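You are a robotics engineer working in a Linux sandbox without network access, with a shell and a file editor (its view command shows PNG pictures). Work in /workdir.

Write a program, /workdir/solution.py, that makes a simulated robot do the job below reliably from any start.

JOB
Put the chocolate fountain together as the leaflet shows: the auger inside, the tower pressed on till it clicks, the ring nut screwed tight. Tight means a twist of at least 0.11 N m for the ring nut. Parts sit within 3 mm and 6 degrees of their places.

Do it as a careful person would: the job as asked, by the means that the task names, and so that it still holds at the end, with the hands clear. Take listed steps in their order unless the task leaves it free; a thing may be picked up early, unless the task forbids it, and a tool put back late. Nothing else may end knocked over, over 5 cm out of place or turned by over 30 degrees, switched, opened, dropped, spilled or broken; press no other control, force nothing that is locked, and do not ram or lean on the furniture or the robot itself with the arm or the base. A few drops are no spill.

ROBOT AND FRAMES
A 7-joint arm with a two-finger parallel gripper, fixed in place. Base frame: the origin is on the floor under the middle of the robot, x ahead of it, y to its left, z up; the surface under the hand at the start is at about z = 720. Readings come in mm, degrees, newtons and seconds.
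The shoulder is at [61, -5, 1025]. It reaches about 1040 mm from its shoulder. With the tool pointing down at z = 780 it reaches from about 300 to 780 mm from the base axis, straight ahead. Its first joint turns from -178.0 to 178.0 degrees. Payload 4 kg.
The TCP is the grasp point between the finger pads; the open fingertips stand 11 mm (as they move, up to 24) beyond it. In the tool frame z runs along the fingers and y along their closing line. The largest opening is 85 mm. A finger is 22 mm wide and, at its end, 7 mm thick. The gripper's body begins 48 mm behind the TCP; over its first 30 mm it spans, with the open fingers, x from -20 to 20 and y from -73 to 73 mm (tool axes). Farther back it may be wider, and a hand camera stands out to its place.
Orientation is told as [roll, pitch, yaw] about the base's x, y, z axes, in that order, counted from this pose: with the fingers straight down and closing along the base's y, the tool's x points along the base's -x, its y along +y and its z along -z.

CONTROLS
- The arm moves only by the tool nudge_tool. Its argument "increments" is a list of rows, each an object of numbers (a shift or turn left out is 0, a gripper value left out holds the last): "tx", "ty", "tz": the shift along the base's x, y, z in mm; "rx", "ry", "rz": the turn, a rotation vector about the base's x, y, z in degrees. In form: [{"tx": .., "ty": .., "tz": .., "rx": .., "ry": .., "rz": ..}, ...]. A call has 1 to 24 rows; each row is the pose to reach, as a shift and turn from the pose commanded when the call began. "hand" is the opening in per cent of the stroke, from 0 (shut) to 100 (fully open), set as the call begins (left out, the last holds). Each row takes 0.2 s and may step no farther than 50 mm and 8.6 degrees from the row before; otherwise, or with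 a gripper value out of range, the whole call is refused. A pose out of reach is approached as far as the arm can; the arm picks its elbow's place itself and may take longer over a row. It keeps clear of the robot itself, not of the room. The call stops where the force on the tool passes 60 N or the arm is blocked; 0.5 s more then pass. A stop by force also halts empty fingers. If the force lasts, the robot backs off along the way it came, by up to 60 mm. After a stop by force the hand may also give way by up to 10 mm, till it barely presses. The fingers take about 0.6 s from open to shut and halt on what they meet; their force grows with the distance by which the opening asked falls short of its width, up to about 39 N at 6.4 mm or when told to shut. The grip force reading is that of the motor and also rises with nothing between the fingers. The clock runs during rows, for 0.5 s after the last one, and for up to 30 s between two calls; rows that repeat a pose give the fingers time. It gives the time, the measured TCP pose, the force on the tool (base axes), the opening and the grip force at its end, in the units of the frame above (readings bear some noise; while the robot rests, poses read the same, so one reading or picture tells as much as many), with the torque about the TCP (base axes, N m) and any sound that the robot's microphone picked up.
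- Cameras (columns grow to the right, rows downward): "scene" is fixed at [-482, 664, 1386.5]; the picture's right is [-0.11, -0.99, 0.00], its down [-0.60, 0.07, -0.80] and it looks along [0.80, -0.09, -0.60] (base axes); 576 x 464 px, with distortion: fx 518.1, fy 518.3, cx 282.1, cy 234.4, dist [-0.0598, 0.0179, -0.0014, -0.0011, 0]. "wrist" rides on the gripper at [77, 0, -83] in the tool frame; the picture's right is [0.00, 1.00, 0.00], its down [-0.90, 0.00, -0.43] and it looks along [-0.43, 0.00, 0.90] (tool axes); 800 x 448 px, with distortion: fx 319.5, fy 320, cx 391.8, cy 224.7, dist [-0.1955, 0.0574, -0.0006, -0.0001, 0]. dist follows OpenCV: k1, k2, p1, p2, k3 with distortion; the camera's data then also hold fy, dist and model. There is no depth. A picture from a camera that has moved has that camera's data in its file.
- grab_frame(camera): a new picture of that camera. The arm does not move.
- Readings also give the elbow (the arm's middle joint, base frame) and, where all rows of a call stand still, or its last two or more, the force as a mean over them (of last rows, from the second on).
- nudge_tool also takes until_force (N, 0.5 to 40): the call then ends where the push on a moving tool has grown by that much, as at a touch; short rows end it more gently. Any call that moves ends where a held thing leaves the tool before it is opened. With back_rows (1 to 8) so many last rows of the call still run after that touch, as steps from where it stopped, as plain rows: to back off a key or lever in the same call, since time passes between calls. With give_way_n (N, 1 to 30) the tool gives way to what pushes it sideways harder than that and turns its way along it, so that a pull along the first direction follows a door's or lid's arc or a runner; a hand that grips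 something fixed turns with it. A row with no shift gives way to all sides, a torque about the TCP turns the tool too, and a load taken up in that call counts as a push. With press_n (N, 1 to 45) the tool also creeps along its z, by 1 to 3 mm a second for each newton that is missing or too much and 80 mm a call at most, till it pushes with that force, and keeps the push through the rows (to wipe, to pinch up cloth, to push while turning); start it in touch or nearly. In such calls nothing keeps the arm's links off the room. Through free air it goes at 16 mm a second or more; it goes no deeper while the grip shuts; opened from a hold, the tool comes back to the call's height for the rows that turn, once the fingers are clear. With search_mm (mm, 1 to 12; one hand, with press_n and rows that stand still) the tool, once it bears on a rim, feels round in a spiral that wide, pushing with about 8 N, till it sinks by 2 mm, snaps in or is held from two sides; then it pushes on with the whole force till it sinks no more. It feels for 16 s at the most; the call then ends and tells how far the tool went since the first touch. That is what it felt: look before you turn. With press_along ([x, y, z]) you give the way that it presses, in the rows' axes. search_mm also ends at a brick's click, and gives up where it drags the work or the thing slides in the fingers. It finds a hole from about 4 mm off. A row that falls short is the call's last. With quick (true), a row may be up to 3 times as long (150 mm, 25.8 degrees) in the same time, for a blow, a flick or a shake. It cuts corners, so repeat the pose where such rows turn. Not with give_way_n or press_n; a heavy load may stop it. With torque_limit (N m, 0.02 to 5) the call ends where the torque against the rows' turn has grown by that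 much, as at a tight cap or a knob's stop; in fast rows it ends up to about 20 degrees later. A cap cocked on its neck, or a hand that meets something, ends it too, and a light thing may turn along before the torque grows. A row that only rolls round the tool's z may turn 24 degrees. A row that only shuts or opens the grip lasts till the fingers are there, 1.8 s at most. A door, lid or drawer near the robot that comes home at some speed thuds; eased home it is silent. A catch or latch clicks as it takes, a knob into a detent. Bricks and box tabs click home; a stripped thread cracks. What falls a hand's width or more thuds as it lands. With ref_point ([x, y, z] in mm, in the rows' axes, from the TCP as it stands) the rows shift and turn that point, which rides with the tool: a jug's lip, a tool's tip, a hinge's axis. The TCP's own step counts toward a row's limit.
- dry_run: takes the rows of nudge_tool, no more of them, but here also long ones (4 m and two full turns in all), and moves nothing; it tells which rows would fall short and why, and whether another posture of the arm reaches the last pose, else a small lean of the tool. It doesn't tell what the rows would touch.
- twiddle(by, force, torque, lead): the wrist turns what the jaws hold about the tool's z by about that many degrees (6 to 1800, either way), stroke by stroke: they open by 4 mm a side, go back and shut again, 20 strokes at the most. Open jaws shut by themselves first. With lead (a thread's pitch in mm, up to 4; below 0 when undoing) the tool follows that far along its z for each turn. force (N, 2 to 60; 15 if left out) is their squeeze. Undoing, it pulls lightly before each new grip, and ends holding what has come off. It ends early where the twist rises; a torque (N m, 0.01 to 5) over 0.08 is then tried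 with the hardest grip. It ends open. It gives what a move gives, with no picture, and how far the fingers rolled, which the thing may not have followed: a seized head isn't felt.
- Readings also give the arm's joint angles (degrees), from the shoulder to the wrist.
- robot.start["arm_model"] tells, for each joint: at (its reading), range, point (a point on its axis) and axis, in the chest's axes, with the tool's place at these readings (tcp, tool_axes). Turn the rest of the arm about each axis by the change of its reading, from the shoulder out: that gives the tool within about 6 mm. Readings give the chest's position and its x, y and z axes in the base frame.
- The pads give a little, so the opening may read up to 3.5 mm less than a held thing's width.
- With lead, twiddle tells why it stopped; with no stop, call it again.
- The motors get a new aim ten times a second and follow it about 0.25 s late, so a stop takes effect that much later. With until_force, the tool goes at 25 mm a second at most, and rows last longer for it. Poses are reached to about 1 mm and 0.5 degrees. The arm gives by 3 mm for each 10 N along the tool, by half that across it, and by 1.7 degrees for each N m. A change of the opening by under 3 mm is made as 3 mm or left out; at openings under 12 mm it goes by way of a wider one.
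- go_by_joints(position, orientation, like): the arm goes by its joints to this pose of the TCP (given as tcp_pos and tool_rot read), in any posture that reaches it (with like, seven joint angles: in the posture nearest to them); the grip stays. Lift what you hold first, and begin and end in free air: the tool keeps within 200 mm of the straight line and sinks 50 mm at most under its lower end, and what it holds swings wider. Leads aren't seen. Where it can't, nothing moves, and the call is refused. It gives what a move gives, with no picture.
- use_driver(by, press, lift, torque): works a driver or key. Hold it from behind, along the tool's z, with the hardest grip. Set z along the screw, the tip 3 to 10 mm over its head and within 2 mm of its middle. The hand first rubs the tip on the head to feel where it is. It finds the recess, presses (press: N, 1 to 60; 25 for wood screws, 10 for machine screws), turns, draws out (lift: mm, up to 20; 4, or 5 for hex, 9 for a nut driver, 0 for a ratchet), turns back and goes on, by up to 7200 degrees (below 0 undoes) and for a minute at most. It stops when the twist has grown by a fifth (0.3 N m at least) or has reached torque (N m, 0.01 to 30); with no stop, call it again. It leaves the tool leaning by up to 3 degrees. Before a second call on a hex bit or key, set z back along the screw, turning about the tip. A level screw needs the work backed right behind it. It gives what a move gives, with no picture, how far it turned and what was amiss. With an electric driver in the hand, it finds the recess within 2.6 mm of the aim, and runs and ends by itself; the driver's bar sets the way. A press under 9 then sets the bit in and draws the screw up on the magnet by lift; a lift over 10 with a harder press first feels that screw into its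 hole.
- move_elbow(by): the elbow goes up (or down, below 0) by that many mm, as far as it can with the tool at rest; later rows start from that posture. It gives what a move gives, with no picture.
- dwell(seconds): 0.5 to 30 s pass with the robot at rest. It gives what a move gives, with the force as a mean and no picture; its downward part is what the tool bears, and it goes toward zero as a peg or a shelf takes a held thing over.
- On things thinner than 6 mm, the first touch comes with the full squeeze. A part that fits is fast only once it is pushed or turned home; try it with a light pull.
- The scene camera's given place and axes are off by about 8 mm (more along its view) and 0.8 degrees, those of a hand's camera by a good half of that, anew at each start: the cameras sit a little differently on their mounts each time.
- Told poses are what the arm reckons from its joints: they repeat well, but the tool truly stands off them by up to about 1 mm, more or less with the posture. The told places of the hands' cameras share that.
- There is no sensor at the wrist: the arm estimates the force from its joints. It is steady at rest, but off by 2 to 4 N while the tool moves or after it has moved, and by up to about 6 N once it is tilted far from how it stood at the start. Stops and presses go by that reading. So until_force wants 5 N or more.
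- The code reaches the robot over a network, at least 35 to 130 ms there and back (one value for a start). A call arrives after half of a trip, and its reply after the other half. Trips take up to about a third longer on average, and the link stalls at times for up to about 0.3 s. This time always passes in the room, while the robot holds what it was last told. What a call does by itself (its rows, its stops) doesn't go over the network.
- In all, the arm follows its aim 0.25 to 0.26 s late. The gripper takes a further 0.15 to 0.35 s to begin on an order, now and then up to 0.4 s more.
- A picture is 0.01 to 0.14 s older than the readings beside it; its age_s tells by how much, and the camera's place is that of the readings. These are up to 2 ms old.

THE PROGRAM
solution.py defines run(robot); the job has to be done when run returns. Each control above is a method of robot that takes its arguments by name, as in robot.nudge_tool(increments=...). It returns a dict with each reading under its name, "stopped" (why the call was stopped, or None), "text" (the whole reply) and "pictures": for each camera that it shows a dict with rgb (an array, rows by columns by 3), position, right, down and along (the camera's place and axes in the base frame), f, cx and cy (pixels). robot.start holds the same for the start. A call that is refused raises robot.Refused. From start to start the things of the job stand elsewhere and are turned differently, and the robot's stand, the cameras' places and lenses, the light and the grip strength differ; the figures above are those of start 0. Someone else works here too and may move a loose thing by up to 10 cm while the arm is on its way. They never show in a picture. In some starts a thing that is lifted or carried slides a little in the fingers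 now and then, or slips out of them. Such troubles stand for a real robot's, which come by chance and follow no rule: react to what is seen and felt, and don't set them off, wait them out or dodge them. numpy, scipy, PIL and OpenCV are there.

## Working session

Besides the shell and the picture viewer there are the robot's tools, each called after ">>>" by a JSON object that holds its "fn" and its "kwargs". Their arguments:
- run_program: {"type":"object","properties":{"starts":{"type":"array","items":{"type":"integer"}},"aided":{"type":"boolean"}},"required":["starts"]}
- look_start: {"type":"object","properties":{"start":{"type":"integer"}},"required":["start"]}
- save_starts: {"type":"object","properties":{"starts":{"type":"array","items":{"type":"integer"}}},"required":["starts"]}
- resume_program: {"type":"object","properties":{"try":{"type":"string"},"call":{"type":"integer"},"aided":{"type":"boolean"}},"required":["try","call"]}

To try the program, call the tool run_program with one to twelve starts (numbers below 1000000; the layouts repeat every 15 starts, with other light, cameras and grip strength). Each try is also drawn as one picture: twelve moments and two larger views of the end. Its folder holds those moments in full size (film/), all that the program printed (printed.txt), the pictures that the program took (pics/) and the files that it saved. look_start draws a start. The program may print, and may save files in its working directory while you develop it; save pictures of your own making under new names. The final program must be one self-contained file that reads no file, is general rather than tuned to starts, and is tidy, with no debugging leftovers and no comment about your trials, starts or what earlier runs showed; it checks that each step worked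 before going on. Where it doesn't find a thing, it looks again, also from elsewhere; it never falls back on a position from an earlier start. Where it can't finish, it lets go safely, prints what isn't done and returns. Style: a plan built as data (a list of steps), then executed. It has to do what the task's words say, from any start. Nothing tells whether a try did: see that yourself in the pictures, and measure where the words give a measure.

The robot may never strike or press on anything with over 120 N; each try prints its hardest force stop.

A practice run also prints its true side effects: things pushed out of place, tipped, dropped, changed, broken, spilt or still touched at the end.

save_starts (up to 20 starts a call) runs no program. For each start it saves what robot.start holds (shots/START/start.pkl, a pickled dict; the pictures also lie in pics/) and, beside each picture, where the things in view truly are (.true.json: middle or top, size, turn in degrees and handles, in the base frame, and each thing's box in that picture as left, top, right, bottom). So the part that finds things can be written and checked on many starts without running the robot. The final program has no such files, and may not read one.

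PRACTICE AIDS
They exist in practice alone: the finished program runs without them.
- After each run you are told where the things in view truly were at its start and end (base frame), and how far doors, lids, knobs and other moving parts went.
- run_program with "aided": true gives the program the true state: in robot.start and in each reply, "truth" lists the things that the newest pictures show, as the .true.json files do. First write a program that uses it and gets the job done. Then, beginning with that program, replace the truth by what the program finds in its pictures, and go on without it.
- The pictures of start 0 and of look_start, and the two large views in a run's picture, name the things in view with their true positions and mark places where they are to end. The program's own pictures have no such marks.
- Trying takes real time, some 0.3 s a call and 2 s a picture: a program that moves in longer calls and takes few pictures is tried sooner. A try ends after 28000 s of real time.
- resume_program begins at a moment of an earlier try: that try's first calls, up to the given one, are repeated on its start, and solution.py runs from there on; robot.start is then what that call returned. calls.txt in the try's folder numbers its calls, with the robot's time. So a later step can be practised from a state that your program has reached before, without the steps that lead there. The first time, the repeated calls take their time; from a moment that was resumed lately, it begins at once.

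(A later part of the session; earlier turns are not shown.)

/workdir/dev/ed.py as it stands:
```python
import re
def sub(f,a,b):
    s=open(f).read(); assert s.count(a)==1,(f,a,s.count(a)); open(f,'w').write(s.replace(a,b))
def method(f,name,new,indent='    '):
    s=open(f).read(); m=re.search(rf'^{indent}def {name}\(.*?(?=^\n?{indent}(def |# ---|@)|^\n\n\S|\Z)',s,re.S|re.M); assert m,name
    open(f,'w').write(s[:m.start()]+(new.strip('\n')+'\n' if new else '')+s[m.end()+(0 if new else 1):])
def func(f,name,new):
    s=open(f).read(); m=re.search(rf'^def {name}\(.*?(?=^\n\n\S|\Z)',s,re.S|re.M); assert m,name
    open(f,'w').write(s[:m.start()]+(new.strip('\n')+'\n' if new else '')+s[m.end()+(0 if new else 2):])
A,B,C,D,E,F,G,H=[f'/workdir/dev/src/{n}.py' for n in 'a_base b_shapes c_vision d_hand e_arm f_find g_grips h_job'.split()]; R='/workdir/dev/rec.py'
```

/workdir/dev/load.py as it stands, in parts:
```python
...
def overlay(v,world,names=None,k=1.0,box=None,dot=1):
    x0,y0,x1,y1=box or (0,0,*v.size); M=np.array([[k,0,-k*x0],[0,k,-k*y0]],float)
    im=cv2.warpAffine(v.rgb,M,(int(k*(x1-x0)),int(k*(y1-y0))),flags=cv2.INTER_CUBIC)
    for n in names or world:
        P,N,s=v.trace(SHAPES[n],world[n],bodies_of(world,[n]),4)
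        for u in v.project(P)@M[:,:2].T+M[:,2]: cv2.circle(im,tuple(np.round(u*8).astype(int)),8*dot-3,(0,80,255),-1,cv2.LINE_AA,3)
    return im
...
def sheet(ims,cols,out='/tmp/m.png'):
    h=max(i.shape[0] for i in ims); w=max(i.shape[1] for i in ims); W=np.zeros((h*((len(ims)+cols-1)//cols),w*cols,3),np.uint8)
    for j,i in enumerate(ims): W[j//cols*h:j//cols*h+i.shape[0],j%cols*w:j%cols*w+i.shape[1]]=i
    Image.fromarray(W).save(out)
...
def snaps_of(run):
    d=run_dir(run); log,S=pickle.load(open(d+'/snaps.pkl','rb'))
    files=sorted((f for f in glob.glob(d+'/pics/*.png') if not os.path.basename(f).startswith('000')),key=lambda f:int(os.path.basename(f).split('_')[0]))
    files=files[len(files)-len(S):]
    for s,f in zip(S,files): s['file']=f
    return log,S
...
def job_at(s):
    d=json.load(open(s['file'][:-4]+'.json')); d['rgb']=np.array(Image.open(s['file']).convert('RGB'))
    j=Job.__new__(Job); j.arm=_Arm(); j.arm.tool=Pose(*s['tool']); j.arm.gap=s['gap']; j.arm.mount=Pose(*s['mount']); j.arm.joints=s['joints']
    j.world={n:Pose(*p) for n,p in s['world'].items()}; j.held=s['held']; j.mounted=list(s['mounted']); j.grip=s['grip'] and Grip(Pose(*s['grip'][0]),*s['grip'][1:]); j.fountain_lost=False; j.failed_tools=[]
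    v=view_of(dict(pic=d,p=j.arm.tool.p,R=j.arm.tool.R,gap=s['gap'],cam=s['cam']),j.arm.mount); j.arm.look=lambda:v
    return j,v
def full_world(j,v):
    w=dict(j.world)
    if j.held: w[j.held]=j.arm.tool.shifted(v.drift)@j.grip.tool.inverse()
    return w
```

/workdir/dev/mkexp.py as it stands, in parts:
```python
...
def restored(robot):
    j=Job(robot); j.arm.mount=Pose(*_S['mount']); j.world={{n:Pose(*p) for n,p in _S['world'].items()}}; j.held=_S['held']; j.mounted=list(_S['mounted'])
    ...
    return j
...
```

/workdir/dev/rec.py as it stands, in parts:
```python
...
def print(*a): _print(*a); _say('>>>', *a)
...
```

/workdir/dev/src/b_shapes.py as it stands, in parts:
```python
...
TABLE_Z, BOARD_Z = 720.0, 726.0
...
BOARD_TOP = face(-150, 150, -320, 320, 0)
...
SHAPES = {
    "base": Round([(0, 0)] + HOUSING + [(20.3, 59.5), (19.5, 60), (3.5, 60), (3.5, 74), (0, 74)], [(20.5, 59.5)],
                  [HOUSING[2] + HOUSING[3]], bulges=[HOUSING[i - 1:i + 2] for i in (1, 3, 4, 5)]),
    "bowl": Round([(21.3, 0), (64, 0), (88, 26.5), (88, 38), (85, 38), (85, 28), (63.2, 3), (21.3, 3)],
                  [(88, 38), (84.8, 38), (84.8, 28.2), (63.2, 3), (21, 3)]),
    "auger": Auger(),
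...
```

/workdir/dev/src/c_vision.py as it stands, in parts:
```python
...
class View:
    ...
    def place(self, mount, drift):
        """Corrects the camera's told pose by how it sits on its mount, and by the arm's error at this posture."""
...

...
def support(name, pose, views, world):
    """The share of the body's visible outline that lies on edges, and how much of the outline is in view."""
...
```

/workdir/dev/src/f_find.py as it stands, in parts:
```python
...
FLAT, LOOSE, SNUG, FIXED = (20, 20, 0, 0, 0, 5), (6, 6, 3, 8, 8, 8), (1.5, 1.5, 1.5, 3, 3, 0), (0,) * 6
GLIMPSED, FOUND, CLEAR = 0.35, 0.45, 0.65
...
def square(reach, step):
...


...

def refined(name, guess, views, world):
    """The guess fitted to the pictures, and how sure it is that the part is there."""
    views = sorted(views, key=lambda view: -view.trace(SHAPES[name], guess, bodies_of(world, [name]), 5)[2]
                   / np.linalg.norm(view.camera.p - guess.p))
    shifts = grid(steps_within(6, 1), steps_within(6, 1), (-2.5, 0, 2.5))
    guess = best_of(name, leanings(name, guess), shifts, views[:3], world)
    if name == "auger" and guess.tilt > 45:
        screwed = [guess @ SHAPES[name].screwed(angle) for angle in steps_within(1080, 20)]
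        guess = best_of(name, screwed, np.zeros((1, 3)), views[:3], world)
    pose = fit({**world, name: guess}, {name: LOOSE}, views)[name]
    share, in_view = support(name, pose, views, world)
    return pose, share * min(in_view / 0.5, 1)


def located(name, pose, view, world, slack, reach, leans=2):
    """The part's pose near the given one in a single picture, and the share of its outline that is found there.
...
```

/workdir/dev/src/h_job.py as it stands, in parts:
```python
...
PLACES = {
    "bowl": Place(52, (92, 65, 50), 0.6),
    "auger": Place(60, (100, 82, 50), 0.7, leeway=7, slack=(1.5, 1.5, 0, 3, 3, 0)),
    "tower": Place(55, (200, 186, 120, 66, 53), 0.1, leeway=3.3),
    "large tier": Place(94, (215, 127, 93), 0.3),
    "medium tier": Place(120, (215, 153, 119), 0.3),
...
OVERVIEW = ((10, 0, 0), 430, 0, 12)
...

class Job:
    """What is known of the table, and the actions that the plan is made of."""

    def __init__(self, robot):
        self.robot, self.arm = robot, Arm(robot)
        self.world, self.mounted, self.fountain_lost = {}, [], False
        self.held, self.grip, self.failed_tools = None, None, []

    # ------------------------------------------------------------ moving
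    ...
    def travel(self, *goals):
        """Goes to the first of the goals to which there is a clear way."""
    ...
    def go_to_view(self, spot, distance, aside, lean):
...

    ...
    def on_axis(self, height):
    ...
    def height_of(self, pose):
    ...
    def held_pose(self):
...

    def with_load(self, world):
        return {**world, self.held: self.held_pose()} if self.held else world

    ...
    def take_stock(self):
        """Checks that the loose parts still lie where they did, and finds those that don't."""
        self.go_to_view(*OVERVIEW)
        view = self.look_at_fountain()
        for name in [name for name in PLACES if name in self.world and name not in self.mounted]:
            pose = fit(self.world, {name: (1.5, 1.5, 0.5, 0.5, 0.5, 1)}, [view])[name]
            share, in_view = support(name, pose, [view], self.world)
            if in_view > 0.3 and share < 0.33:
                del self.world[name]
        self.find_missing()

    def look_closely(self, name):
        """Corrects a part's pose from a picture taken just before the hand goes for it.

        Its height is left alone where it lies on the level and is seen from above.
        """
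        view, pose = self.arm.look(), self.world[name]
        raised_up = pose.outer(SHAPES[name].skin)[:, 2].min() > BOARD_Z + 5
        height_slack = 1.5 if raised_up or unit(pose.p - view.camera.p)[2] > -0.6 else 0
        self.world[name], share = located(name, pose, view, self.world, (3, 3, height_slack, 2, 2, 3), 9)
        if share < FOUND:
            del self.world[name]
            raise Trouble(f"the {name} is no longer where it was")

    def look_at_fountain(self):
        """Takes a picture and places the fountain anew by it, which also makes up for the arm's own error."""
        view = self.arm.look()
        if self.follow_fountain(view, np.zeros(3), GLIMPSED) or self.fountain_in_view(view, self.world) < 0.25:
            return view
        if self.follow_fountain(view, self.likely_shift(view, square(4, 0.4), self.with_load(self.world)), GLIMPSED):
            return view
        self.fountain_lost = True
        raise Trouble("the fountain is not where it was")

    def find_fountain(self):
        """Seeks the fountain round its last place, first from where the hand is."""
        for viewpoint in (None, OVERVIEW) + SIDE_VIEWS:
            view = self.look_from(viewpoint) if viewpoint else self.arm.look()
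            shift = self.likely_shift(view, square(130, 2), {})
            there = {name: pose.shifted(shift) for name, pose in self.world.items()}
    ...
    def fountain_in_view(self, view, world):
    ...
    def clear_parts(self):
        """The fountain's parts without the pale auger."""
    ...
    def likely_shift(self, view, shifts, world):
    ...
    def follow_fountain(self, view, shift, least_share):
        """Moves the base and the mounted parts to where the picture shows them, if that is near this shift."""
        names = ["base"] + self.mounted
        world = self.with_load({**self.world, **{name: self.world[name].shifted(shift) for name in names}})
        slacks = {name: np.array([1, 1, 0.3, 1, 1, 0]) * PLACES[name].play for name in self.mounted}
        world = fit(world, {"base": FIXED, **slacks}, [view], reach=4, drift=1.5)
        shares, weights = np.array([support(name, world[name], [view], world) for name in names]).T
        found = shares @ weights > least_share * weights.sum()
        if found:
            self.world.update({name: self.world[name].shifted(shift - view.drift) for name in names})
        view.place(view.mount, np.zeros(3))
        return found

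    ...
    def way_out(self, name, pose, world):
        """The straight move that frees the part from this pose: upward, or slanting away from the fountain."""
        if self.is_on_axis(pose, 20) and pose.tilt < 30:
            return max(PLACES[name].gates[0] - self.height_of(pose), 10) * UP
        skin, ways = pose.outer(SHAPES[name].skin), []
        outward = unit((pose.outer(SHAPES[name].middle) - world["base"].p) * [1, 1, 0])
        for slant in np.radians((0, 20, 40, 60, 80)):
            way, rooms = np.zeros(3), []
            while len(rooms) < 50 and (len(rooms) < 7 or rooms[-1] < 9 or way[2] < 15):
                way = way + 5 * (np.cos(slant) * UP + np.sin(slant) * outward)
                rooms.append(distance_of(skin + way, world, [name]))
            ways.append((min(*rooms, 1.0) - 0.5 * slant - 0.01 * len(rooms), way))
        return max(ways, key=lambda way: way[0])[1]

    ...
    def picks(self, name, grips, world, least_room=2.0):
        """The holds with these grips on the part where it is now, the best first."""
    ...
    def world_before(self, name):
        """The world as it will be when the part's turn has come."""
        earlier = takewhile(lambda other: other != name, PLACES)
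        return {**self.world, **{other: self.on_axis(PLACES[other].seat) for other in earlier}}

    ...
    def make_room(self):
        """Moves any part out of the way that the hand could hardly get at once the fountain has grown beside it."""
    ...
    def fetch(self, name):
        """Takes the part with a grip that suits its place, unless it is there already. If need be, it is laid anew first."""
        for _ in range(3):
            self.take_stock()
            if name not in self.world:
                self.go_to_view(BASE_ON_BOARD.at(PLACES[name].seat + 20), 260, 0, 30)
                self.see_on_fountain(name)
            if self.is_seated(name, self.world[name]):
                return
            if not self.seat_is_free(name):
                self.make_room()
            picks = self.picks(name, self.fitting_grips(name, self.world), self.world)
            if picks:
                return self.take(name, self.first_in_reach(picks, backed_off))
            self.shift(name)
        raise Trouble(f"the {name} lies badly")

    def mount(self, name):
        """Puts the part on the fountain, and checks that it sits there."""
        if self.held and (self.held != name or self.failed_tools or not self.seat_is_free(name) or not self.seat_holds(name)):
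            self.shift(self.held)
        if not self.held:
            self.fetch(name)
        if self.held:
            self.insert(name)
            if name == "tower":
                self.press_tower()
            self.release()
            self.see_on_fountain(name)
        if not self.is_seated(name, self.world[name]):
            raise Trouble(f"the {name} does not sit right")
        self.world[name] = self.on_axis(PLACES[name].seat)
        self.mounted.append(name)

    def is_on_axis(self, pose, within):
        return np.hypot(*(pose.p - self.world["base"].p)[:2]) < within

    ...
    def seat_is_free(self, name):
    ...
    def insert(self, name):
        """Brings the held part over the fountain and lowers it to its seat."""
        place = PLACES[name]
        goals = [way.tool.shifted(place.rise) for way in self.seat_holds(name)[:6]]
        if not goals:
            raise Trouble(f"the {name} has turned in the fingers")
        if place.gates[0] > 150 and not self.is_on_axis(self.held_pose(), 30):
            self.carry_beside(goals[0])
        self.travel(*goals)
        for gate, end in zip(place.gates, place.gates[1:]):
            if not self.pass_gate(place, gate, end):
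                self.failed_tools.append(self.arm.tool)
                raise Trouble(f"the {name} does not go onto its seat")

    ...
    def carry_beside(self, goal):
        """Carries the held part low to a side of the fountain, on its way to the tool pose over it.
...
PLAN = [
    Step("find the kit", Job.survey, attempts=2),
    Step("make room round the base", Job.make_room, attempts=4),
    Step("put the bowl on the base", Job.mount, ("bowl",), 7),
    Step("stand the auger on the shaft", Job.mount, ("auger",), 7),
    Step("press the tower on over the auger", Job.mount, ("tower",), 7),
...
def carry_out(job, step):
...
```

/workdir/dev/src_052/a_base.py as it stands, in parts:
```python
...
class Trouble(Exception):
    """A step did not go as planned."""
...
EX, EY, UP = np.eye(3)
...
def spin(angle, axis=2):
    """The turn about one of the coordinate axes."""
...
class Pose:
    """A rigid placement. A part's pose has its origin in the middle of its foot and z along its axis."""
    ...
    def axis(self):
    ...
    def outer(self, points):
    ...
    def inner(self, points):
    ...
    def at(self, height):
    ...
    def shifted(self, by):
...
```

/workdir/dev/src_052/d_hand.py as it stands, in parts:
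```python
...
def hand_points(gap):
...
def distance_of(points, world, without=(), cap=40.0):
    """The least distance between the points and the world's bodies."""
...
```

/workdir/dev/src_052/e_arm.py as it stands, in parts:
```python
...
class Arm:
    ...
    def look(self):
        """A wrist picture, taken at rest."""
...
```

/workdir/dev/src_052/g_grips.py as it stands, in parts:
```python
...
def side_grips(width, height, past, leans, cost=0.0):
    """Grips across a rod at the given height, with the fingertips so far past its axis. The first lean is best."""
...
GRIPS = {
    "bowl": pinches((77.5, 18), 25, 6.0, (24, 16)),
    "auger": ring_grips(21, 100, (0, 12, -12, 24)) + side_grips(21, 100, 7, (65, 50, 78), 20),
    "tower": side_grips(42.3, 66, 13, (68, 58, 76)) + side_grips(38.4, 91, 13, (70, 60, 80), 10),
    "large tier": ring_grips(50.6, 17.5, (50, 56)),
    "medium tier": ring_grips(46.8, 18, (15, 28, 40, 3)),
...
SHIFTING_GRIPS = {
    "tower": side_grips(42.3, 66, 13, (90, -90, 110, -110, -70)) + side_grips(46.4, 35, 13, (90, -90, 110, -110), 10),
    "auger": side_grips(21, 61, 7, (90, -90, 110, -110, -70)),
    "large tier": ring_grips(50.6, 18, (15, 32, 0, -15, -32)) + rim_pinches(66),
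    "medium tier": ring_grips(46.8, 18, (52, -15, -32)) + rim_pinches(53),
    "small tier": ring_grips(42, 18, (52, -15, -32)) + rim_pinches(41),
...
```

```bash
cd /workdir; export OMP_NUM_THREADS=1; cat > /tmp/e.py <<'E'
exec(open('dev/ed.py').read())
sub(H,'''        self.go_to_view(*OVERVIEW)
        view = self.look_at_fountain()
        for name in [name''','''        self.go_to_view(*OVERVIEW)
        view = self.arm.look()
        if "bowl" in self.mounted and "tower" not in self.mounted:
            self.check_bowl(view)
        self.place_fountain(view)
        for name in [name''')
sub(H,'''    def look_closely(self, name):''','''    def check_bowl(self, view):
        """Till the tower holds the bowl, a falling part can knock it off its seat. It then lies aslant."""
        pose, share = located("bowl", self.world["bowl"], view, self.world, SNUG, 15, leans=6)
        if share > FOUND and pose.tilt > 3:
            self.mounted.remove("bowl")
            self.world["bowl"] = pose
            raise Trouble("the bowl has come off its seat")

    def look_closely(self, name):''')
method(H,'look_at_fountain','''
    def look_at_fountain(self):
        view = self.arm.look()
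        self.place_fountain(view)
        return view

    def place_fountain(self, view):
        """Places the fountain anew by the picture, which also makes up for the arm's own error."""
        if self.follow_fountain(view, np.zeros(3), GLIMPSED) or self.fountain_in_view(view, self.world) < 0.25:
            return
        shift = self.likely_shift(view, square(4, 0.4), self.with_load(self.world))
        if not self.follow_fountain(view, shift, GLIMPSED):
            self.fountain_lost = True
            raise Trouble("the fountain is not where it was")
''')
sub(H,'''        raised_up = pose.outer(SHAPES[name].skin)[:, 2].min() > BOARD_Z + 5
        height_slack = 1.5 if raised_up or unit''','''        height_slack = 1.5 if self.is_raised(name) or unit''')
sub(H,'''    def is_on_axis(self, pose, within):''','''    def is_raised(self, name):
        return self.world[name].outer(SHAPES[name].skin)[:, 2].min() > BOARD_Z + 5

    def lying_on(self, name):
        """The loose parts that have come to lie on this one."""
        return [other for other in self.loose_parts() if other != name and self.is_raised(other)
                and distance_of(self.world[other].outer(SHAPES[other].skin), {name: self.world[name]}) < 4
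                and self.world[other].outer(SHAPES[other].middle)[2] > self.world[name].outer(SHAPES[name].middle)[2]]

    def is_on_axis(self, pose, within):''')
sub(H,'''        for name in [name for name in PLACES if name in self.world and name not in self.mounted]:''','''        for name in self.loose_parts():''')
sub(H,'''    def with_load(self, world):''','''    def loose_parts(self):
        return [name for name in PLACES if name in self.world and name not in self.mounted]

    def with_load(self, world):''')
sub(H,'''            if not self.seat_is_free(name):
                self.make_room()
''','''            for other in self.lying_on(name):
                self.shift(other)
            if not self.seat_is_free(name):
                self.make_room()
''')
sub(H,'''        """Puts the part on the fountain, and checks that it sits there."""
''','''        """Puts the part on the fountain, and checks that it sits there. What has come off is put back first."""
        for earlier in parts_before(name):
            if earlier not in self.mounted:
                self.mount(earlier)
''')
sub(H,'''        earlier = takewhile(lambda other: other != name, PLACES)
        return {**self.world, **{other: self.on_axis(PLACES[other].seat) for other in earlier}}''','''        return {**self.world, **{other: self.on_axis(PLACES[other].seat) for other in parts_before(name)}}''')
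sub(H,'''class Job:''','''def parts_before(name):
    return takewhile(lambda other: other != name, PLACES)


class Job:''')
sub(H,'''        if place.gates[0] > 150 and not self.is_on_axis(self.held_pose(), 30):
            self.carry_beside(goals[0])
        self.travel(*goals)
''','''        if place.gates[0] > 150 and not self.is_on_axis(self.held_pose(), 30):
            self.carry_beside(goals[0])
        if name != "bowl" or not self.is_on_axis(self.held_pose(), 20):
            self.travel(*goals)
''')
sub(G,'''    "auger": side_grips(21, 61, 7, (90, -90, 110, -110, -70)),''','''    "auger": [grip for height, cost in ((61, 0), (80, 5), (42, 5), (105, 10), (15, 10))
              for grip in side_grips(21, height, 7, (90, -90, 110, -110, 70, -70), cost)],''')
E
python3 /tmp/e.py; cat > /tmp/a.py <<'E'
exec(open('dev/load.py').read())
log,S=snaps_of('055_start71'); j,v=job_at(S[-1])
t=time.time()
for g in GRIPS['auger']+SHIFTING_GRIPS['auger']:
    w=j.picks('auger',[g],j.world)
    if w: print(g.tool.p,g.opening,'%.0f'%w[0].cost)
print(time.time()-t)
print(S[-1]['truth'].get('auger'))
E
python3 /tmp/a.py
```

```text
1.1685192584991455
{'name': 'auger', 'centre': [438.0, 349.0, 737.0], 'size': [21.0, 21.0, 122.0], 'yaw': -119.0, 'tilt': 90, 'foot_top_z': [724.0, 749.0]}
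```

```bash
cd /workdir; export OMP_NUM_THREADS=1; cat > /tmp/a.py <<'E'
exec(open('dev/load.py').read())
log,S=snaps_of('055_start71'); j,v=job_at(S[-1])
p=j.world['auger']; print(p.p,p.at(122),p.tilt)
for g in SHIFTING_GRIPS['auger'][:2]+SHIFTING_GRIPS['auger'][12:14]:
  for h in range(0,360,10):
    tool=p@Pose(R=spin(h))@g.tool
    if tool.axis[2]<-.99:
        tips=tool.outer(hand_points(21)); print(h,tips[:,2].min(),distance_of(tool.outer(hand_points(round(g.opening))),j.world,['auger','board']))
for k in range(len(S)-25,len(S)):
    w=S[k]['world']
    if 'auger' in w: q=Pose(*w['auger']); print(k,q.outer(SHAPES['auger'].middle),q.tilt)
E
python3 /tmp/a.py | uniq -f1
```

```text
[492.69 317.38 737.34] [385.35 374.97 730.57] 93.1818247582769
20 726.2365082206379 3.196899890899658
20 726.2365082206379 7.0
20 725.1819174196955 15.5
20 725.1819174196955 15.88604736328125
8 [495.12 451.14 787.31] 0.1820249250732321
21 [439.02 346.17 733.95] 93.1818247582769
```

```bash
cd /workdir; export OMP_NUM_THREADS=1; cat > /tmp/e.py <<'E'
exec(open('dev/ed.py').read())
sub(F,'''def refined(name, guess, views, world):''','''def above_ground(name, pose, board):
    """The pose, raised where the part would reach into the board or the table."""
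    skin = pose.outer(SHAPES[name].skin)
    over_board = (np.abs(board.inner(skin)[:, :2]) < np.subtract(BOARD_TOP[-1][:2], 4)).all(1)
    return pose.shifted(max((np.where(over_board, BOARD_Z, TABLE_Z) - skin[:, 2]).max() - 1, 0) * UP)


def refined(name, guess, views, world):''')
sub(F,'''    return pose, share * min(in_view / 0.5, 1)''','''    return above_ground(name, pose, world["board"]), share * min(in_view / 0.5, 1)''')
sub(G,'''((61, 0), (80, 5), (42, 5), (105, 10), (15, 10))''','''((61, 0), (85, 5), (37, 5), (110, 10), (12, 10))''')
E
python3 /tmp/e.py; cat > /tmp/a.py <<'E'
exec(open('dev/load.py').read())
log,S=snaps_of('055_start71'); j,v=job_at(S[-1])
j.world['auger']=above_ground('auger',j.world['auger'],j.world['board']); print(j.world['auger'].outer(SHAPES['auger'].middle))
t=time.time()
for g in GRIPS['auger']+SHIFTING_GRIPS['auger']:
    w=j.picks('auger',[g],j.world)
    if w: print(g.tool.p.round(),g.opening,'%.0f'%w[0].cost,end=' | ')
print(time.time()-t)
E
python3 /tmp/a.py; grep -n "DROP" runs/055_start7[23]/log.txt; cat dev/mkd.sh; cat dev/mkexp.py; head -c 1500 dev/x_auger.py
```

```text
[439.02 346.17 738.82]
[-16.   0. 104.] 43 33 | [-16.   0. 104.] 33 36 | [-17.   0.  61.] 43 7 | [-17.   0.  61.] 33 12 | [17.  0. 61.] 43 60 | [17.  0. 61.] 33 66 | [-16.   0.  55.] 43 30 | [-16.   0.  55.] 33 19 | [16.  0. 55.] 43 71 | [16.  0. 55.] 33 60 | [-16.   0.  67.] 43 11 | [-16.   0.  67.] 33 17 | [16.  0. 67.] 43 54 | [16.  0. 67.] 33 58 | [-17.   0.  85.] 43 6 | [-17.   0.  85.] 33 12 | [17.  0. 85.] 43 60 | [17.  0. 85.] 33 66 | [-16.   0.  79.] 43 13 | [-16.   0.  79.] 33 19 | [16.  0. 79.] 43 55 | [16.  0. 79.] 33 61 | [-17.   0.  37.] 43 16 | [-17.   0.  37.] 33 22 | [17.  0. 37.] 43 69 | [17.  0. 37.] 33 75 | [-16.   0.  31.] 43 43 | [-16.   0.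  31.] 33 47 | [16.  0. 31.] 43 84 | [16.  0. 31.] 33 88 | [-16.   0.  43.] 43 48 | [-16.   0.  43.] 33 45 | [16.  0. 43.] 43 91 | [16.  0. 43.] 33 88 | [-17.   0.  12.] 43 21 | [-17.   0.  12.] 33 27 | [17.  0. 12.] 43 75 | [17.  0. 12.] 33 81 | [-16.   0.   6.] 43 48 | [-16.   0.   6.] 33 51 | [16.  0.  6.] 43 89 | [16.  0.  6.] 33 93 | [-16.   0.  18.] 43 53 | [-16.   0.  18.] 33 56 | [16.  0. 18.] 43 95 | [16.  0. 18.] 33 98 | 1.350616693496704
runs/055_start72/log.txt:25:[114 p23 235s] DROP auger [  37.8 -116.9  112.5]
runs/055_start72/log.txt:45:[175 p35 331s] DROP tower [ 26.3 -57.6 183. ]
runs/055_start73/log.txt:17:[84 p16 163s] DROP auger [105.8 -50.4 112.5]
runs/055_start73/log.txt:37:[154 p28 274s] DROP tower [ 56.1 -24.6 180.2]
# usage: mkd.sh "DROPS dict" STEPS SEED EARLY SPAN
cd /workdir; (cat dev/src/*.py dev/rec.py; echo "_DROPS, _STEPS, _SEED, _EARLY, _SPAN = $1, $2, ${3:-0}, ${4:-0.1}, ${5:-(0.2, 1.0)}"; cat dev/drops.py) > solution.py; python3 -m py_compile solution.py && wc -l solution.py
# usage: mkexp.py RUN PICINDEX EXPFILE  -> solution.py that restores the job's state as at that picture; prints the call to resume from
import sys,pickle,glob,base64
exec(open('/workdir/dev/load.py').read())
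log,S=snaps_of(sys.argv[1]); s=dict(S[int(sys.argv[2])]); s.pop('truth')
src=''.join(open(f).read() for f in sorted(glob.glob('/workdir/dev/src/*.py')))
L=lambda x: [L(y) for y in x] if isinstance(x,(tuple,list)) else x.tolist() if hasattr(x,'tolist') else {k:L(v) for k,v in x.items()} if isinstance(x,dict) else x
src+=f'''
_S={L(s)!r}
def restored(robot):
    j=Job(robot); j.arm.mount=Pose(*_S['mount']); j.world={{n:Pose(*p) for n,p in _S['world'].items()}}; j.held=_S['held']; j.mounted=list(_S['mounted'])
    j.grip=_S['grip'] and Grip(Pose(*_S['grip'][0]),*_S['grip'][1:]); j.arm.tower_clicked='tower' in j.mounted
    return j
'''+open(sys.argv[3]).read()+open('/workdir/dev/rec.py').read()
open('/workdir/solution.py','w').write(src); compile(src,'x','exec'); print('resume',run_dir(sys.argv[1]),'call',s['i']-1)
def run(robot):
    j=restored(robot)
    for step in PLAN[3:4]: print(carry_out(j,step))
```

```bash
cd /workdir; cat > dev/x_tower.py <<'E'
def run(robot):
    j=restored(robot)
    for step in PLAN[4:6]: print(carry_out(j,step))
E
python3 dev/mkexp.py 055_start72 36 dev/x_tower.py
```

```text
resume /workdir/runs/055_start72 call 181
```

>>> {"fn": "resume_program", "kwargs": {"try": "055_start72", "call": 181, "aided": true}}

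```text
start 72: the program ran to its end; ended at 707 s after 188 calls; force stops 0; side effects: fountain small on the floor; picture: runs/056_start72/film.png
truly, at the start (base frame, mm): crown middle [467.0, 548.0, 731.0], turned -25.0 degrees; fountain bowl middle [675.0, 485.0, 745.0], turned -4.0 degrees; auger middle [670.0, 120.0, 787.0], turned -90.0 degrees; large tier middle [561.0, -46.0, 739.0], turned -151.0 degrees; medium tier middle [495.0, 390.0, 739.0], turned -90.0 degrees; small tier middle [471.0, 195.0, 739.0], turned -67.0 degrees; fountain tower middle [733.0, -28.0, 747.0], turned 49.0 degrees; ring nut middle [742.0, 250.0, 735.0], turned 119.0 degrees; fountain base middle [625.0, 270.0, 763.0], turned -90.0 degrees; chocolate fountain kit board middle [580.0, 270.0, 730.0], turned -90.0 degrees
truly, at the end (base frame, mm): crown middle [467.0, 548.0, 731.0], turned -25.0 degrees; fountain bowl middle [538.0, 190.0, 771.0], turned -34.0 degrees; auger middle [625.0, 270.0, 847.0], turned -79.0 degrees; large tier middle [561.0, -46.0, 739.0], turned -151.0 degrees; medium tier middle [495.0, 390.0, 739.0], turned -90.0 degrees; small tier middle [305.0, 203.0, 13.0], turned 31.0 degrees; fountain tower middle [606.0, 455.0, 748.0], turned -137.0 degrees; ring nut middle [561.0, 90.0, 737.0], turned -83.0 degrees; fountain base middle [625.0, 270.0, 763.0], turned -90.0 degrees; chocolate fountain kit board middle [580.0, 270.0, 730.0], turned -90.0 degrees; chocolate fountain leaflet middle [932.0, 328.0, 853.0], turned -91.0 degrees
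press the tower on over the auger: the bowl has come off its seat
press the tower on over the auger: the fountain is not where it was
press the tower on over the auger: the fountain is not where it was
press the tower on over the auger: the fountain is not where it was
press the tower on over the auger: the fountain is not where it was
press the tower on over the auger: the fountain is not where it was
press the tower on over the auger: the fountain is not where it was
False
make sure that the tower has clicked: the bowl has left the fingers
make sure that the tower has clicked: the tower does not click
make sure that the tower has clicked: the tower does not click
False
```

```bash
cd /workdir; export OMP_NUM_THREADS=1; cut -c1-200 runs/056_start72/log.txt | head -50; cat > /tmp/a.py <<'E'
exec(open('dev/load.py').read())
log,S=snaps_of('056_start72')
ks=[k for k,s in enumerate(S) if s['held']=='bowl'][:4]; ims=[]
for k in [ks[0]-1]+ks[:3]:
    j,v=job_at(S[k]); ims.append(overlay(v,full_world(j,v),['base','bowl','auger'])); t=S[k]['truth']; print(k,j.world['base'].p,{n:(t[n]['centre'],t[n]['tilt']) for n in ('base','bowl','auger') if n in t})
sheet(ims,2)
E
python3 /tmp/a.py
```

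```text
[3 p0 347s] >>> press the tower on over the auger: the bowl has come off its seat
[38 p10 454s] SEARCHED {'tower': ([666.0, 278.0, 825.0], 73)}
[38 p10 454s] TAKE tower cost 30 lean 17 open 68.4 [ 14.  55.   0.  62. -19.  60.  86.]
[44 p11 497s]   close look 0.72 [0.1 0.3 1. ] 0.6deg ERR [ 1.5 -0.1  2.1] tilt 73/73
[50 p12 505s]   grip [0.8 1.2 0.5] 0.3deg sup 0.65 at [ 43.2 -61.6 113. ] tilt 72.5 ERR [1.3 0.4 2.6] tilt 73/74
[50 p12 505s]   gap 45.6
[50 p12 505s] PUT DOWN tower [626.4 422.8 759.4]
[55 p13 517s]   grip [-0.9 -0.6  0.7] 0.3deg sup 0.65 at [ 26.9 127.7  60.4] tilt 94.2 ERR [0.5 0.4 1.7] tilt 94/95
[57 p13 521s] nudge_tool heard None | stopped in row 8: TOUCH [626.8, 422.9, 760.9] [-0.3, -1.9, 1.1] 45.6 
[61 p14 526s] TAKE bowl cost 21 lean 18 open 30.0 [41. 49.  0. 74. 22. 56. -3.]
[66 p15 537s]   close look 0.73 [0.  0.5 2.4] 1.6deg ERR [0.6 0.5 0.9] tilt 8/8
[74 p16 547s]   grip [-1.9 -1.7  1.3] 3.0deg sup 0.70 at [ 7.1 -9.4 90.2] tilt 10.3 ERR [1.3 0.1 0.6] tilt 10/10
[74 p16 547s]   gap 5.6
[76 p17 550s] >>> press the tower on over the auger: the fountain is not where it was
[88 p20 567s] >>> press the tower on over the auger: the fountain is not where it was
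[101 p23 585s] >>> press the tower on over the auger: the fountain is not where it was
[114 p26 602s] >>> press the tower on over the auger: the fountain is not where it was
[127 p29 620s] >>> press the tower on over the auger: the fountain is not where it was
[140 p32 638s] >>> press the tower on over the auger: the fountain is not where it was
[148 p34 646s] >>> False
[149 p34 648s] nudge_tool heard thud, thud, thud |  [536.3, 270.9, 1058.8] [0.5, -1.0, -2.8] 16.8 
[150 p34 651s] >>> make sure that the tower has clicked: the bowl has left the fingers
[169 p35 676s] nudge_tool heard None | stopped in row 6: the held thing left the tool [626.1, 271.0, 941.7] [-0.7, -2.1, -2.2] 17.2 
[170 p35 679s] >>> make sure that the tower has clicked: the tower does not click
[186 p36 703s] nudge_tool heard None | stopped in row 6: the held thing left the tool [626.4, 271.4, 941.3] [0.8, -4.3, -0.5] 17.2 
[187 p36 706s] >>> make sure that the tower has clicked: the tower does not click
[188 p36 708s] >>> False
[188 p36 708s] CPU 216 s
15 [625.25 270.34 726.7 ] {'base': ([625.0, 270.0, 763.0], 0), 'bowl': ([635.0, 261.0, 803.0], 8), 'auger': ([625.0, 270.0, 847.0], 0)}
16 [625.25 270.34 726.7 ] {'base': ([625.0, 270.0, 763.0], 0), 'bowl': ([633.0, 258.0, 835.0], 10), 'auger': ([631.0, 264.0, 853.0], 8)}
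17 [625.25 270.34 726.7 ] {'base': ([625.0, 270.0, 763.0], 0), 'bowl': ([633.0, 258.0, 835.0], 10), 'auger': ([631.0, 264.0, 853.0], 8)}
18 [625.25 270.34 726.7 ] {'base': ([625.0, 270.0, 763.0], 0), 'bowl': ([633.0, 258.0, 845.0], 10), 'auger': ([631.0, 264.0, 853.0], 8)}
```

View /tmp/m.png

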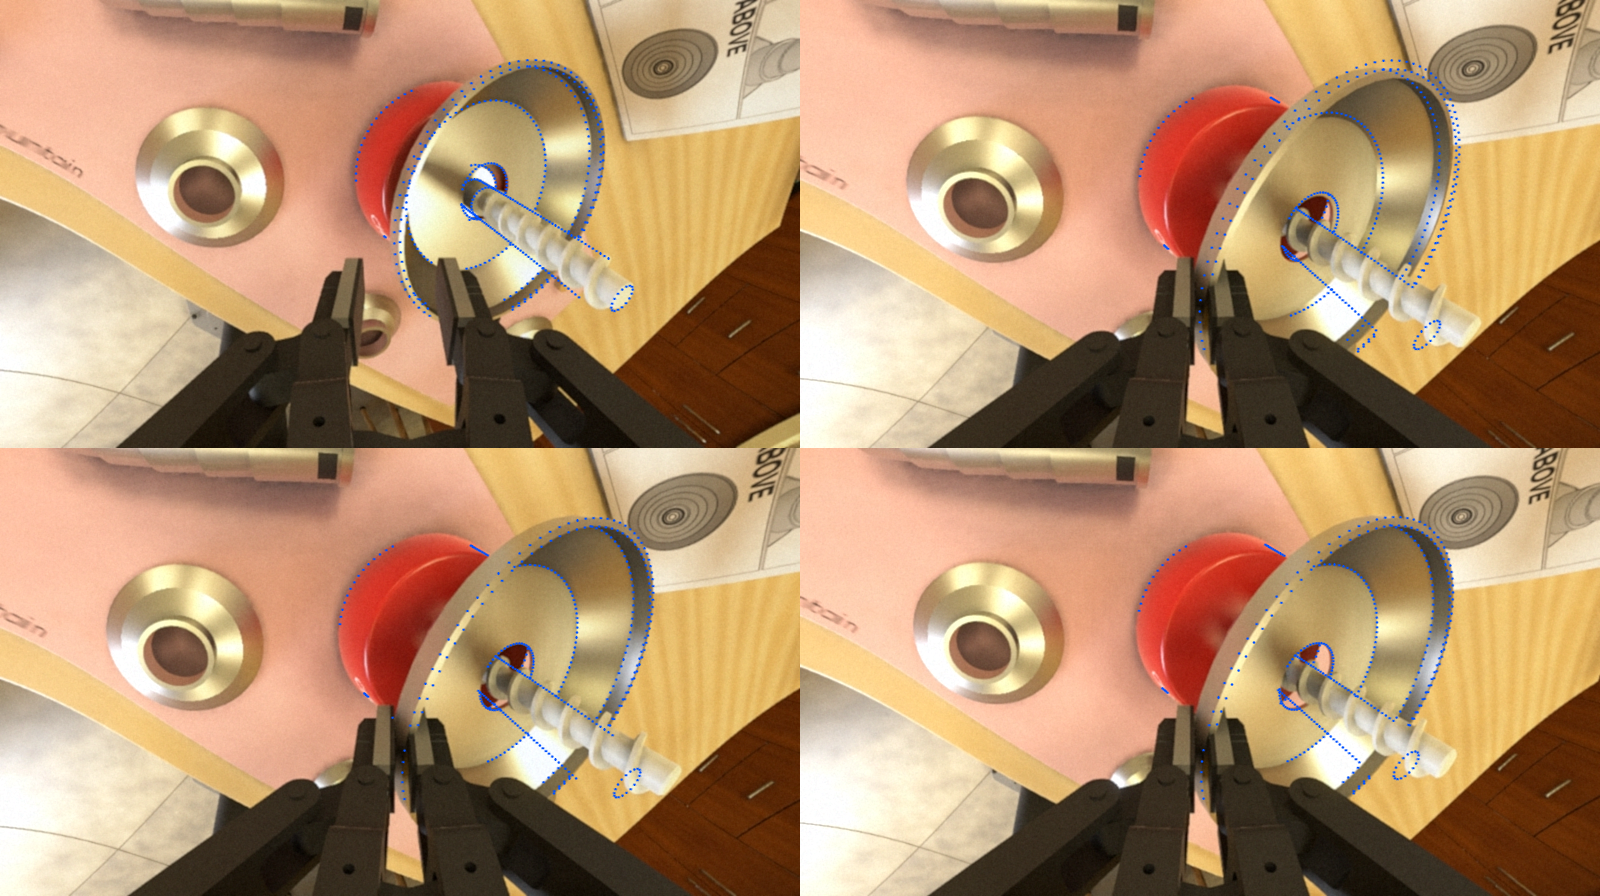

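```bash
cd /workdir; export OMP_NUM_THREADS=1; cat > /tmp/e.py <<'E'
exec(open('dev/ed.py').read())
sub(H,'''[support(name, world[name], [view], world) for name in names]).T''','''[support(name, world[name], [view], world) for name in self.clear_parts()]).T''')
sub(H,'''            return max(PLACES[name].gates[0] - self.height_of(pose), 10) * UP''','''            return self.on_axis(max(PLACES[name].gates[0], self.height_of(pose) + 10)).p - pose.p''')
E
python3 /tmp/e.py; cat > dev/x_tower.py <<'E'
def run(robot):
    j=restored(robot)
    print(all(carry_out(j,step) for step in PLAN[4:6]))
E
python3 dev/mkexp.py 055_start72 36 dev/x_tower.py
```

```text
resume /workdir/runs/055_start72 call 181
```

>>> {"fn": "resume_program", "kwargs": {"try": "055_start72", "call": 181, "aided": true}}

```text
start 72: the program ran to its end; ended at 718 s after 179 calls; force stops 0; side effects: none; picture: runs/057_start72/film.png
truly, at the start (base frame, mm): crown middle [467.0, 548.0, 731.0], turned -25.0 degrees; fountain bowl middle [675.0, 485.0, 745.0], turned -4.0 degrees; auger middle [670.0, 120.0, 787.0], turned -90.0 degrees; large tier middle [561.0, -46.0, 739.0], turned -151.0 degrees; medium tier middle [495.0, 390.0, 739.0], turned -90.0 degrees; small tier middle [471.0, 195.0, 739.0], turned -67.0 degrees; fountain tower middle [733.0, -28.0, 747.0], turned 49.0 degrees; ring nut middle [742.0, 250.0, 735.0], turned 119.0 degrees; fountain base middle [625.0, 270.0, 763.0], turned -90.0 degrees; chocolate fountain kit board middle [580.0, 270.0, 730.0], turned -90.0 degrees
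truly, at the end (base frame, mm): crown middle [467.0, 548.0, 731.0], turned -25.0 degrees; fountain bowl middle [626.0, 270.0, 797.0], turned 17.0 degrees; large tier middle [561.0, -46.0, 739.0], turned -151.0 degrees; medium tier middle [495.0, 390.0, 739.0], turned -90.0 degrees; small tier middle [471.0, 195.0, 739.0], turned -67.0 degrees; fountain tower middle [625.0, 270.0, 854.0], turned 122.0 degrees; ring nut middle [561.0, 90.0, 737.0], turned -83.0 degrees; fountain base middle [625.0, 270.0, 763.0], turned -90.0 degrees; chocolate fountain kit board middle [580.0, 270.0, 730.0], turned -90.0 degrees; chocolate fountain leaflet middle [932.0, 328.0, 853.0], turned -91.0 degrees
press the tower on over the auger: the bowl has come off its seat
True
```

```bash
cd /workdir; cat dev/src/a_base.py; sed -n 1,150p dev/src/b_shapes.py
```

```text
"""Assembles the chocolate fountain: bowl, auger, tower, three tiers, crown and ring nut.

Every part is a body of revolution. Its outline is fitted to the edges in the wrist camera's pictures,
on the table, in the fingers and on the fountain. Lengths are in mm, angles in degrees, forces in N.
"""
import re
from contextlib import suppress
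from copy import copy
from dataclasses import dataclass, replace
from functools import lru_cache, partial
from itertools import islice, product, takewhile
from operator import attrgetter

import cv2
import numpy as np
from scipy.spatial import ConvexHull
from scipy.spatial.transform import Rotation


class Trouble(Exception):
    """A step did not go as planned."""


# ---------------------------------------------------------------- geometry

EX, EY, UP = np.eye(3)


def unit(v):
    return v / (np.linalg.norm(v, axis=-1, keepdims=True) + 1e-12)


def turn(vector):
    return Rotation.from_rotvec(np.asarray(vector, float), degrees=True).as_matrix()


def turn_of(matrix):
    return Rotation.from_matrix(matrix).as_rotvec(degrees=True)


def spin(angle, axis=2):
    """The turn about one of the coordinate axes."""
    c, s = np.cos(np.radians(angle)), np.sin(np.radians(angle))
    i, j = (axis + 1) % 3, (axis + 2) % 3
    matrix = np.eye(3)
    matrix[i, i], matrix[i, j], matrix[j, i], matrix[j, j] = c, -s, s, c
    return matrix


def angle_between(a, b):
    return float(np.degrees(np.arccos(np.clip(unit(a) @ unit(b), -1, 1))))


def swing(a, b):
    """The shortest turn that takes direction a to direction b."""
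    return turn(unit(np.cross(a, b)) * angle_between(a, b))


def bearing(v):
    return float(np.degrees(np.arctan2(v[1], v[0])))


def wrapped(angle):
    return (angle + 180) % 360 - 180


def grid(*axes):
    return np.stack(np.meshgrid(*axes, indexing="ij"), -1).reshape(-1, len(axes)).astype(float)


def steps_within(reach, step):
    return np.arange(-int(reach / step), int(reach / step) + 1) * float(step)


class Pose:
    """A rigid placement. A part's pose has its origin in the middle of its foot and z along its axis."""

    def __init__(self, p=(0, 0, 0), R=None):
        self.p = np.array(p, float)
        self.R = np.eye(3) if R is None else np.array(R, float)

    def __matmul__(self, other):
        return Pose(self.p + self.R @ other.p, self.R @ other.R)

    @property
    def axis(self):
        return self.R[:, 2]

    @property
    def tilt(self):
        return angle_between(self.axis, UP)

    def inverse(self):
        return Pose(-self.p @ self.R, self.R.T)

    def outer(self, points):
        return points @ self.R.T + self.p

    def inner(self, points):
        return (points - self.p) @ self.R

    def at(self, height):
        return self.p + height * self.axis

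    def shifted(self, by):
        return Pose(self.p + by, self.R)

    def turned(self, rotation, about):
        return Pose(about + rotation @ (self.p - about), rotation @ self.R)


# ---------------------------------------------------------------- the kit

TABLE_Z, BOARD_Z = 720.0, 726.0


class Round:
    """A body of revolution: its half section, and the rims and walls that show as edges.

    A ledge is a rim that shows only from above, a sole one that shows only from below. A bulge is a smooth corner
    of the section, given with its two neighbours; it shows only as a silhouette.
    """

    CELL, BORDER = 0.5, 30

    def __init__(self, section, rims, walls=(), ledges=(), soles=(), bulges=()):
        self.section = np.array(section, float)
        self.rims, self.walls, self.ledges, self.soles, self.bulges = rims, walls, ledges, soles, bulges
        self.radius, self.height = self.section.max(0)
        self.middle = np.array([0, 0, self.height / 2])
        self.reach = float(np.hypot(self.radius, self.height / 2))
        size = np.array([self.height + 2 * self.BORDER, self.radius + self.BORDER]) / self.CELL
        solid = np.zeros(size.astype(int) + 1, np.uint8)
        corners = np.round((self.section + [0, self.BORDER]) / self.CELL * 16).astype(np.int32)
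        cv2.fillPoly(solid, [corners], 1, shift=4)
        outside = cv2.distanceTransform(1 - solid, cv2.DIST_L2, 5)
        inside = cv2.distanceTransform(solid, cv2.DIST_L2, 5)
        self.field = (outside - np.maximum(inside - 1, 0)) * self.CELL
        self.skin = self._skin()

    def _skin(self):
        points = []
        for a, b in zip(self.section, np.roll(self.section, -1, 0)):
            count = int(np.linalg.norm(b - a) / 9) + 1
            for r, z in a + (b - a) * (np.arange(count) / count)[:, None]:
                points.append(r * self._around(int(r * 0.3) + 10) + z * UP)
        return np.vstack(points)

    @staticmethod
    def _around(count):
        angles = (np.arange(count) + 0.5) * 2 * np.pi / count
        return np.c_[np.cos(angles), np.sin(angles), np.zeros(count)]

    def distance(self, points):
        """Signed distance from the surface, for points in the part's own frame."""
        r, z = np.hypot(points[..., 0], points[..., 1]), points[..., 2]
        near_r = np.minimum(r, self.radius + self.BORDER - 1)
        near_z = np.clip(z, -self.BORDER, self.height + self.BORDER - 1)
        rows, columns = (near_z + self.BORDER) / self.CELL + 0.5, near_r / self.CELL + 0.5
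        return self.field[rows.astype(int), columns.astype(int)] + np.hypot(r - near_r, z - near_z)

    def plainness(self, eye):
        """How much of its outline shows as edges, compared with a smooth part."""
        return 1.0

    def edges(self, eye, spacing):
        """Points on the rims and on the walls' outlines as seen from eye, with their tangents."""
        points, tangents = [], []
        ledges = [(r, z) for r, z in self.ledges if eye[2] - z > 0.35 * np.hypot(eye[0], eye[1])]
        for r, z in self.rims + ledges + [(r, z) for r, z in self.soles if eye[2] < z]:
            around = self._around(int(np.clip(2 * np.pi * r / spacing, 14, 240 / spacing)))
            points.append(r * around + z * UP)
            tangents.append(np.cross(UP, around))
        for (r0, z0), (r, z), (r1, z1) in self.bulges:
            around = self._around(int(240 / spacing))
            out, up = around @ eye - r, eye[2] - z
            around = around[(out * (z - z0) > up * (r - r0)) != (out * (z1 - z) > up * (r1 - r))]
            points.append(r * around + z * UP)
            tangents.append(np.cross(UP, around))
        for r0, z0, r1, z1 in self.walls:
            cosine = (r0 + (r1 - r0) * (eye[2] - z0) / (z1 - z0)) / (np.hypot(eye[0], eye[1]) + 1e-6)
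            count = int(abs(z1 - z0) / spacing) + 1
            for side in (-1, 1) if abs(cosine) < 0.97 else ():
                out = spin(bearing(eye) + side * np.degrees(np.arccos(cosine)))[:, 0]
                a, b = r0 * out + z0 * UP, r1 * out + z1 * UP
                points.append(a + (b - a) * ((np.arange(count) + 0.5) / count)[:, None])
                tangents.append(np.tile(unit(b - a), (count, 1)))
        return np.vstack(points), np.vstack(tangents)

    def hides(self, points, eye):
        """Which of the points this body hides from eye."""
        rays = unit(eye - points)
        nearest = ((self.middle - points) * rays).sum(1)
        crossing = np.linalg.norm(points + nearest[:, None] * rays - self.middle, axis=1) < self.reach
        hidden = np.zeros(len(points), bool)
        if crossing.any():
            depths = np.maximum(nearest[crossing, None] + steps_within(self.reach, 1.6), 1.0)
            along = points[crossing, None] + depths[..., None] * rays[crossing, None]
            hidden[crossing] = self.distance(along).min(1) < -0.3
        return hidden


class Auger(Round):
    """A rod with a flight round it. Along its length it shows its envelope, from the side its core and the flight."""

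    PITCH, FLIGHT, RIMS = 16.0, (22, 117), [(6.2, 122), (10.5, 17), (10.5, 0)]

    def __init__(self):
        super().__init__([(4, 0), (10.5, 0), (10.5, 122), (0, 122), (0, 15), (4, 15)], self.RIMS, [(10.6, 0, 10.6, 108)])
        self.core = Round([(0, 0), (10.5, 0), (10.5, 17), (6.2, 17), (6.2, 122), (0, 122)], self.RIMS,
                          [(10.5, 0, 10.5, 17), (6.3, 17, 6.3, 122)])

    def shows_side(self, eye):
        return 58 < angle_between(eye - self.middle, UP) < 122

    def plainness(self, eye):
        return 0.7 if self.shows_side(eye) else 0.87

    def screwed(self, angle):
        """The move that leaves the flight where it is."""
        return Pose(angle / 360 * self.PITCH * UP, spin(angle))

    def flight(self, angles):
        """The points on the flight's rim at these angles, with their tangents."""
        lead, angles = self.PITCH / (2 * np.pi), np.radians(angles)
        angles = angles[(self.FLIGHT[0] < lead * angles) & (lead * angles < self.FLIGHT[1])]
        around = self.radius * np.c_[np.cos(angles), np.sin(angles), np.zeros(len(angles))]
        return around + np.outer(lead * angles, UP), unit(np.cross(UP, around) + lead * UP)

    def side(self, eye, spacing):
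        return zip(self.core.edges(eye, spacing), self.flight(np.arange(0, 2880, np.degrees(spacing / self.radius))))

    def edges(self, eye, spacing):
        return map(np.vstack, self.side(eye, spacing)) if self.shows_side(eye) else super().edges(eye, spacing)

    def hides(self, points, eye):
        return self.core.hides(points, eye) if self.shows_side(eye) else super().hides(points, eye)


class RoughAuger(Auger):
    """The auger for a rough search. From the side it is a row of stripes with no edge across it between them."""

    def side(self, eye, spacing):
        points, tangents = self.flight(bearing(eye) + grid((-23, 0, 23), range(0, 2880, 360)).sum(1))
        return (points, points + self.PITCH / 2 * UP), (tangents, np.tile(UP, (len(points), 1)))


class Block:
    """A convex body between two four-cornered faces, with the lines that show on it as edges."""

    def __init__(self, near, far, lines=(), spacing=5.0):
        self.corners = np.array([near, far], float).reshape(2, 2, 2, 3)
        flat = self.corners.reshape(-1, 3)
        self.planes = np.unique(ConvexHull(flat).equations.round(5), axis=0)
        self.lines = np.array(lines, float)
        self.middle = flat.mean(0)
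        self.reach = float(np.linalg.norm(flat - self.middle, axis=1).max())
        lengths = [np.linalg.norm(np.diff(self.corners, axis=k), axis=-1).max() for k in range(3)]
        shares = grid(*[np.linspace(0, 1, int(length / spacing) + 2) for length in lengths])
```

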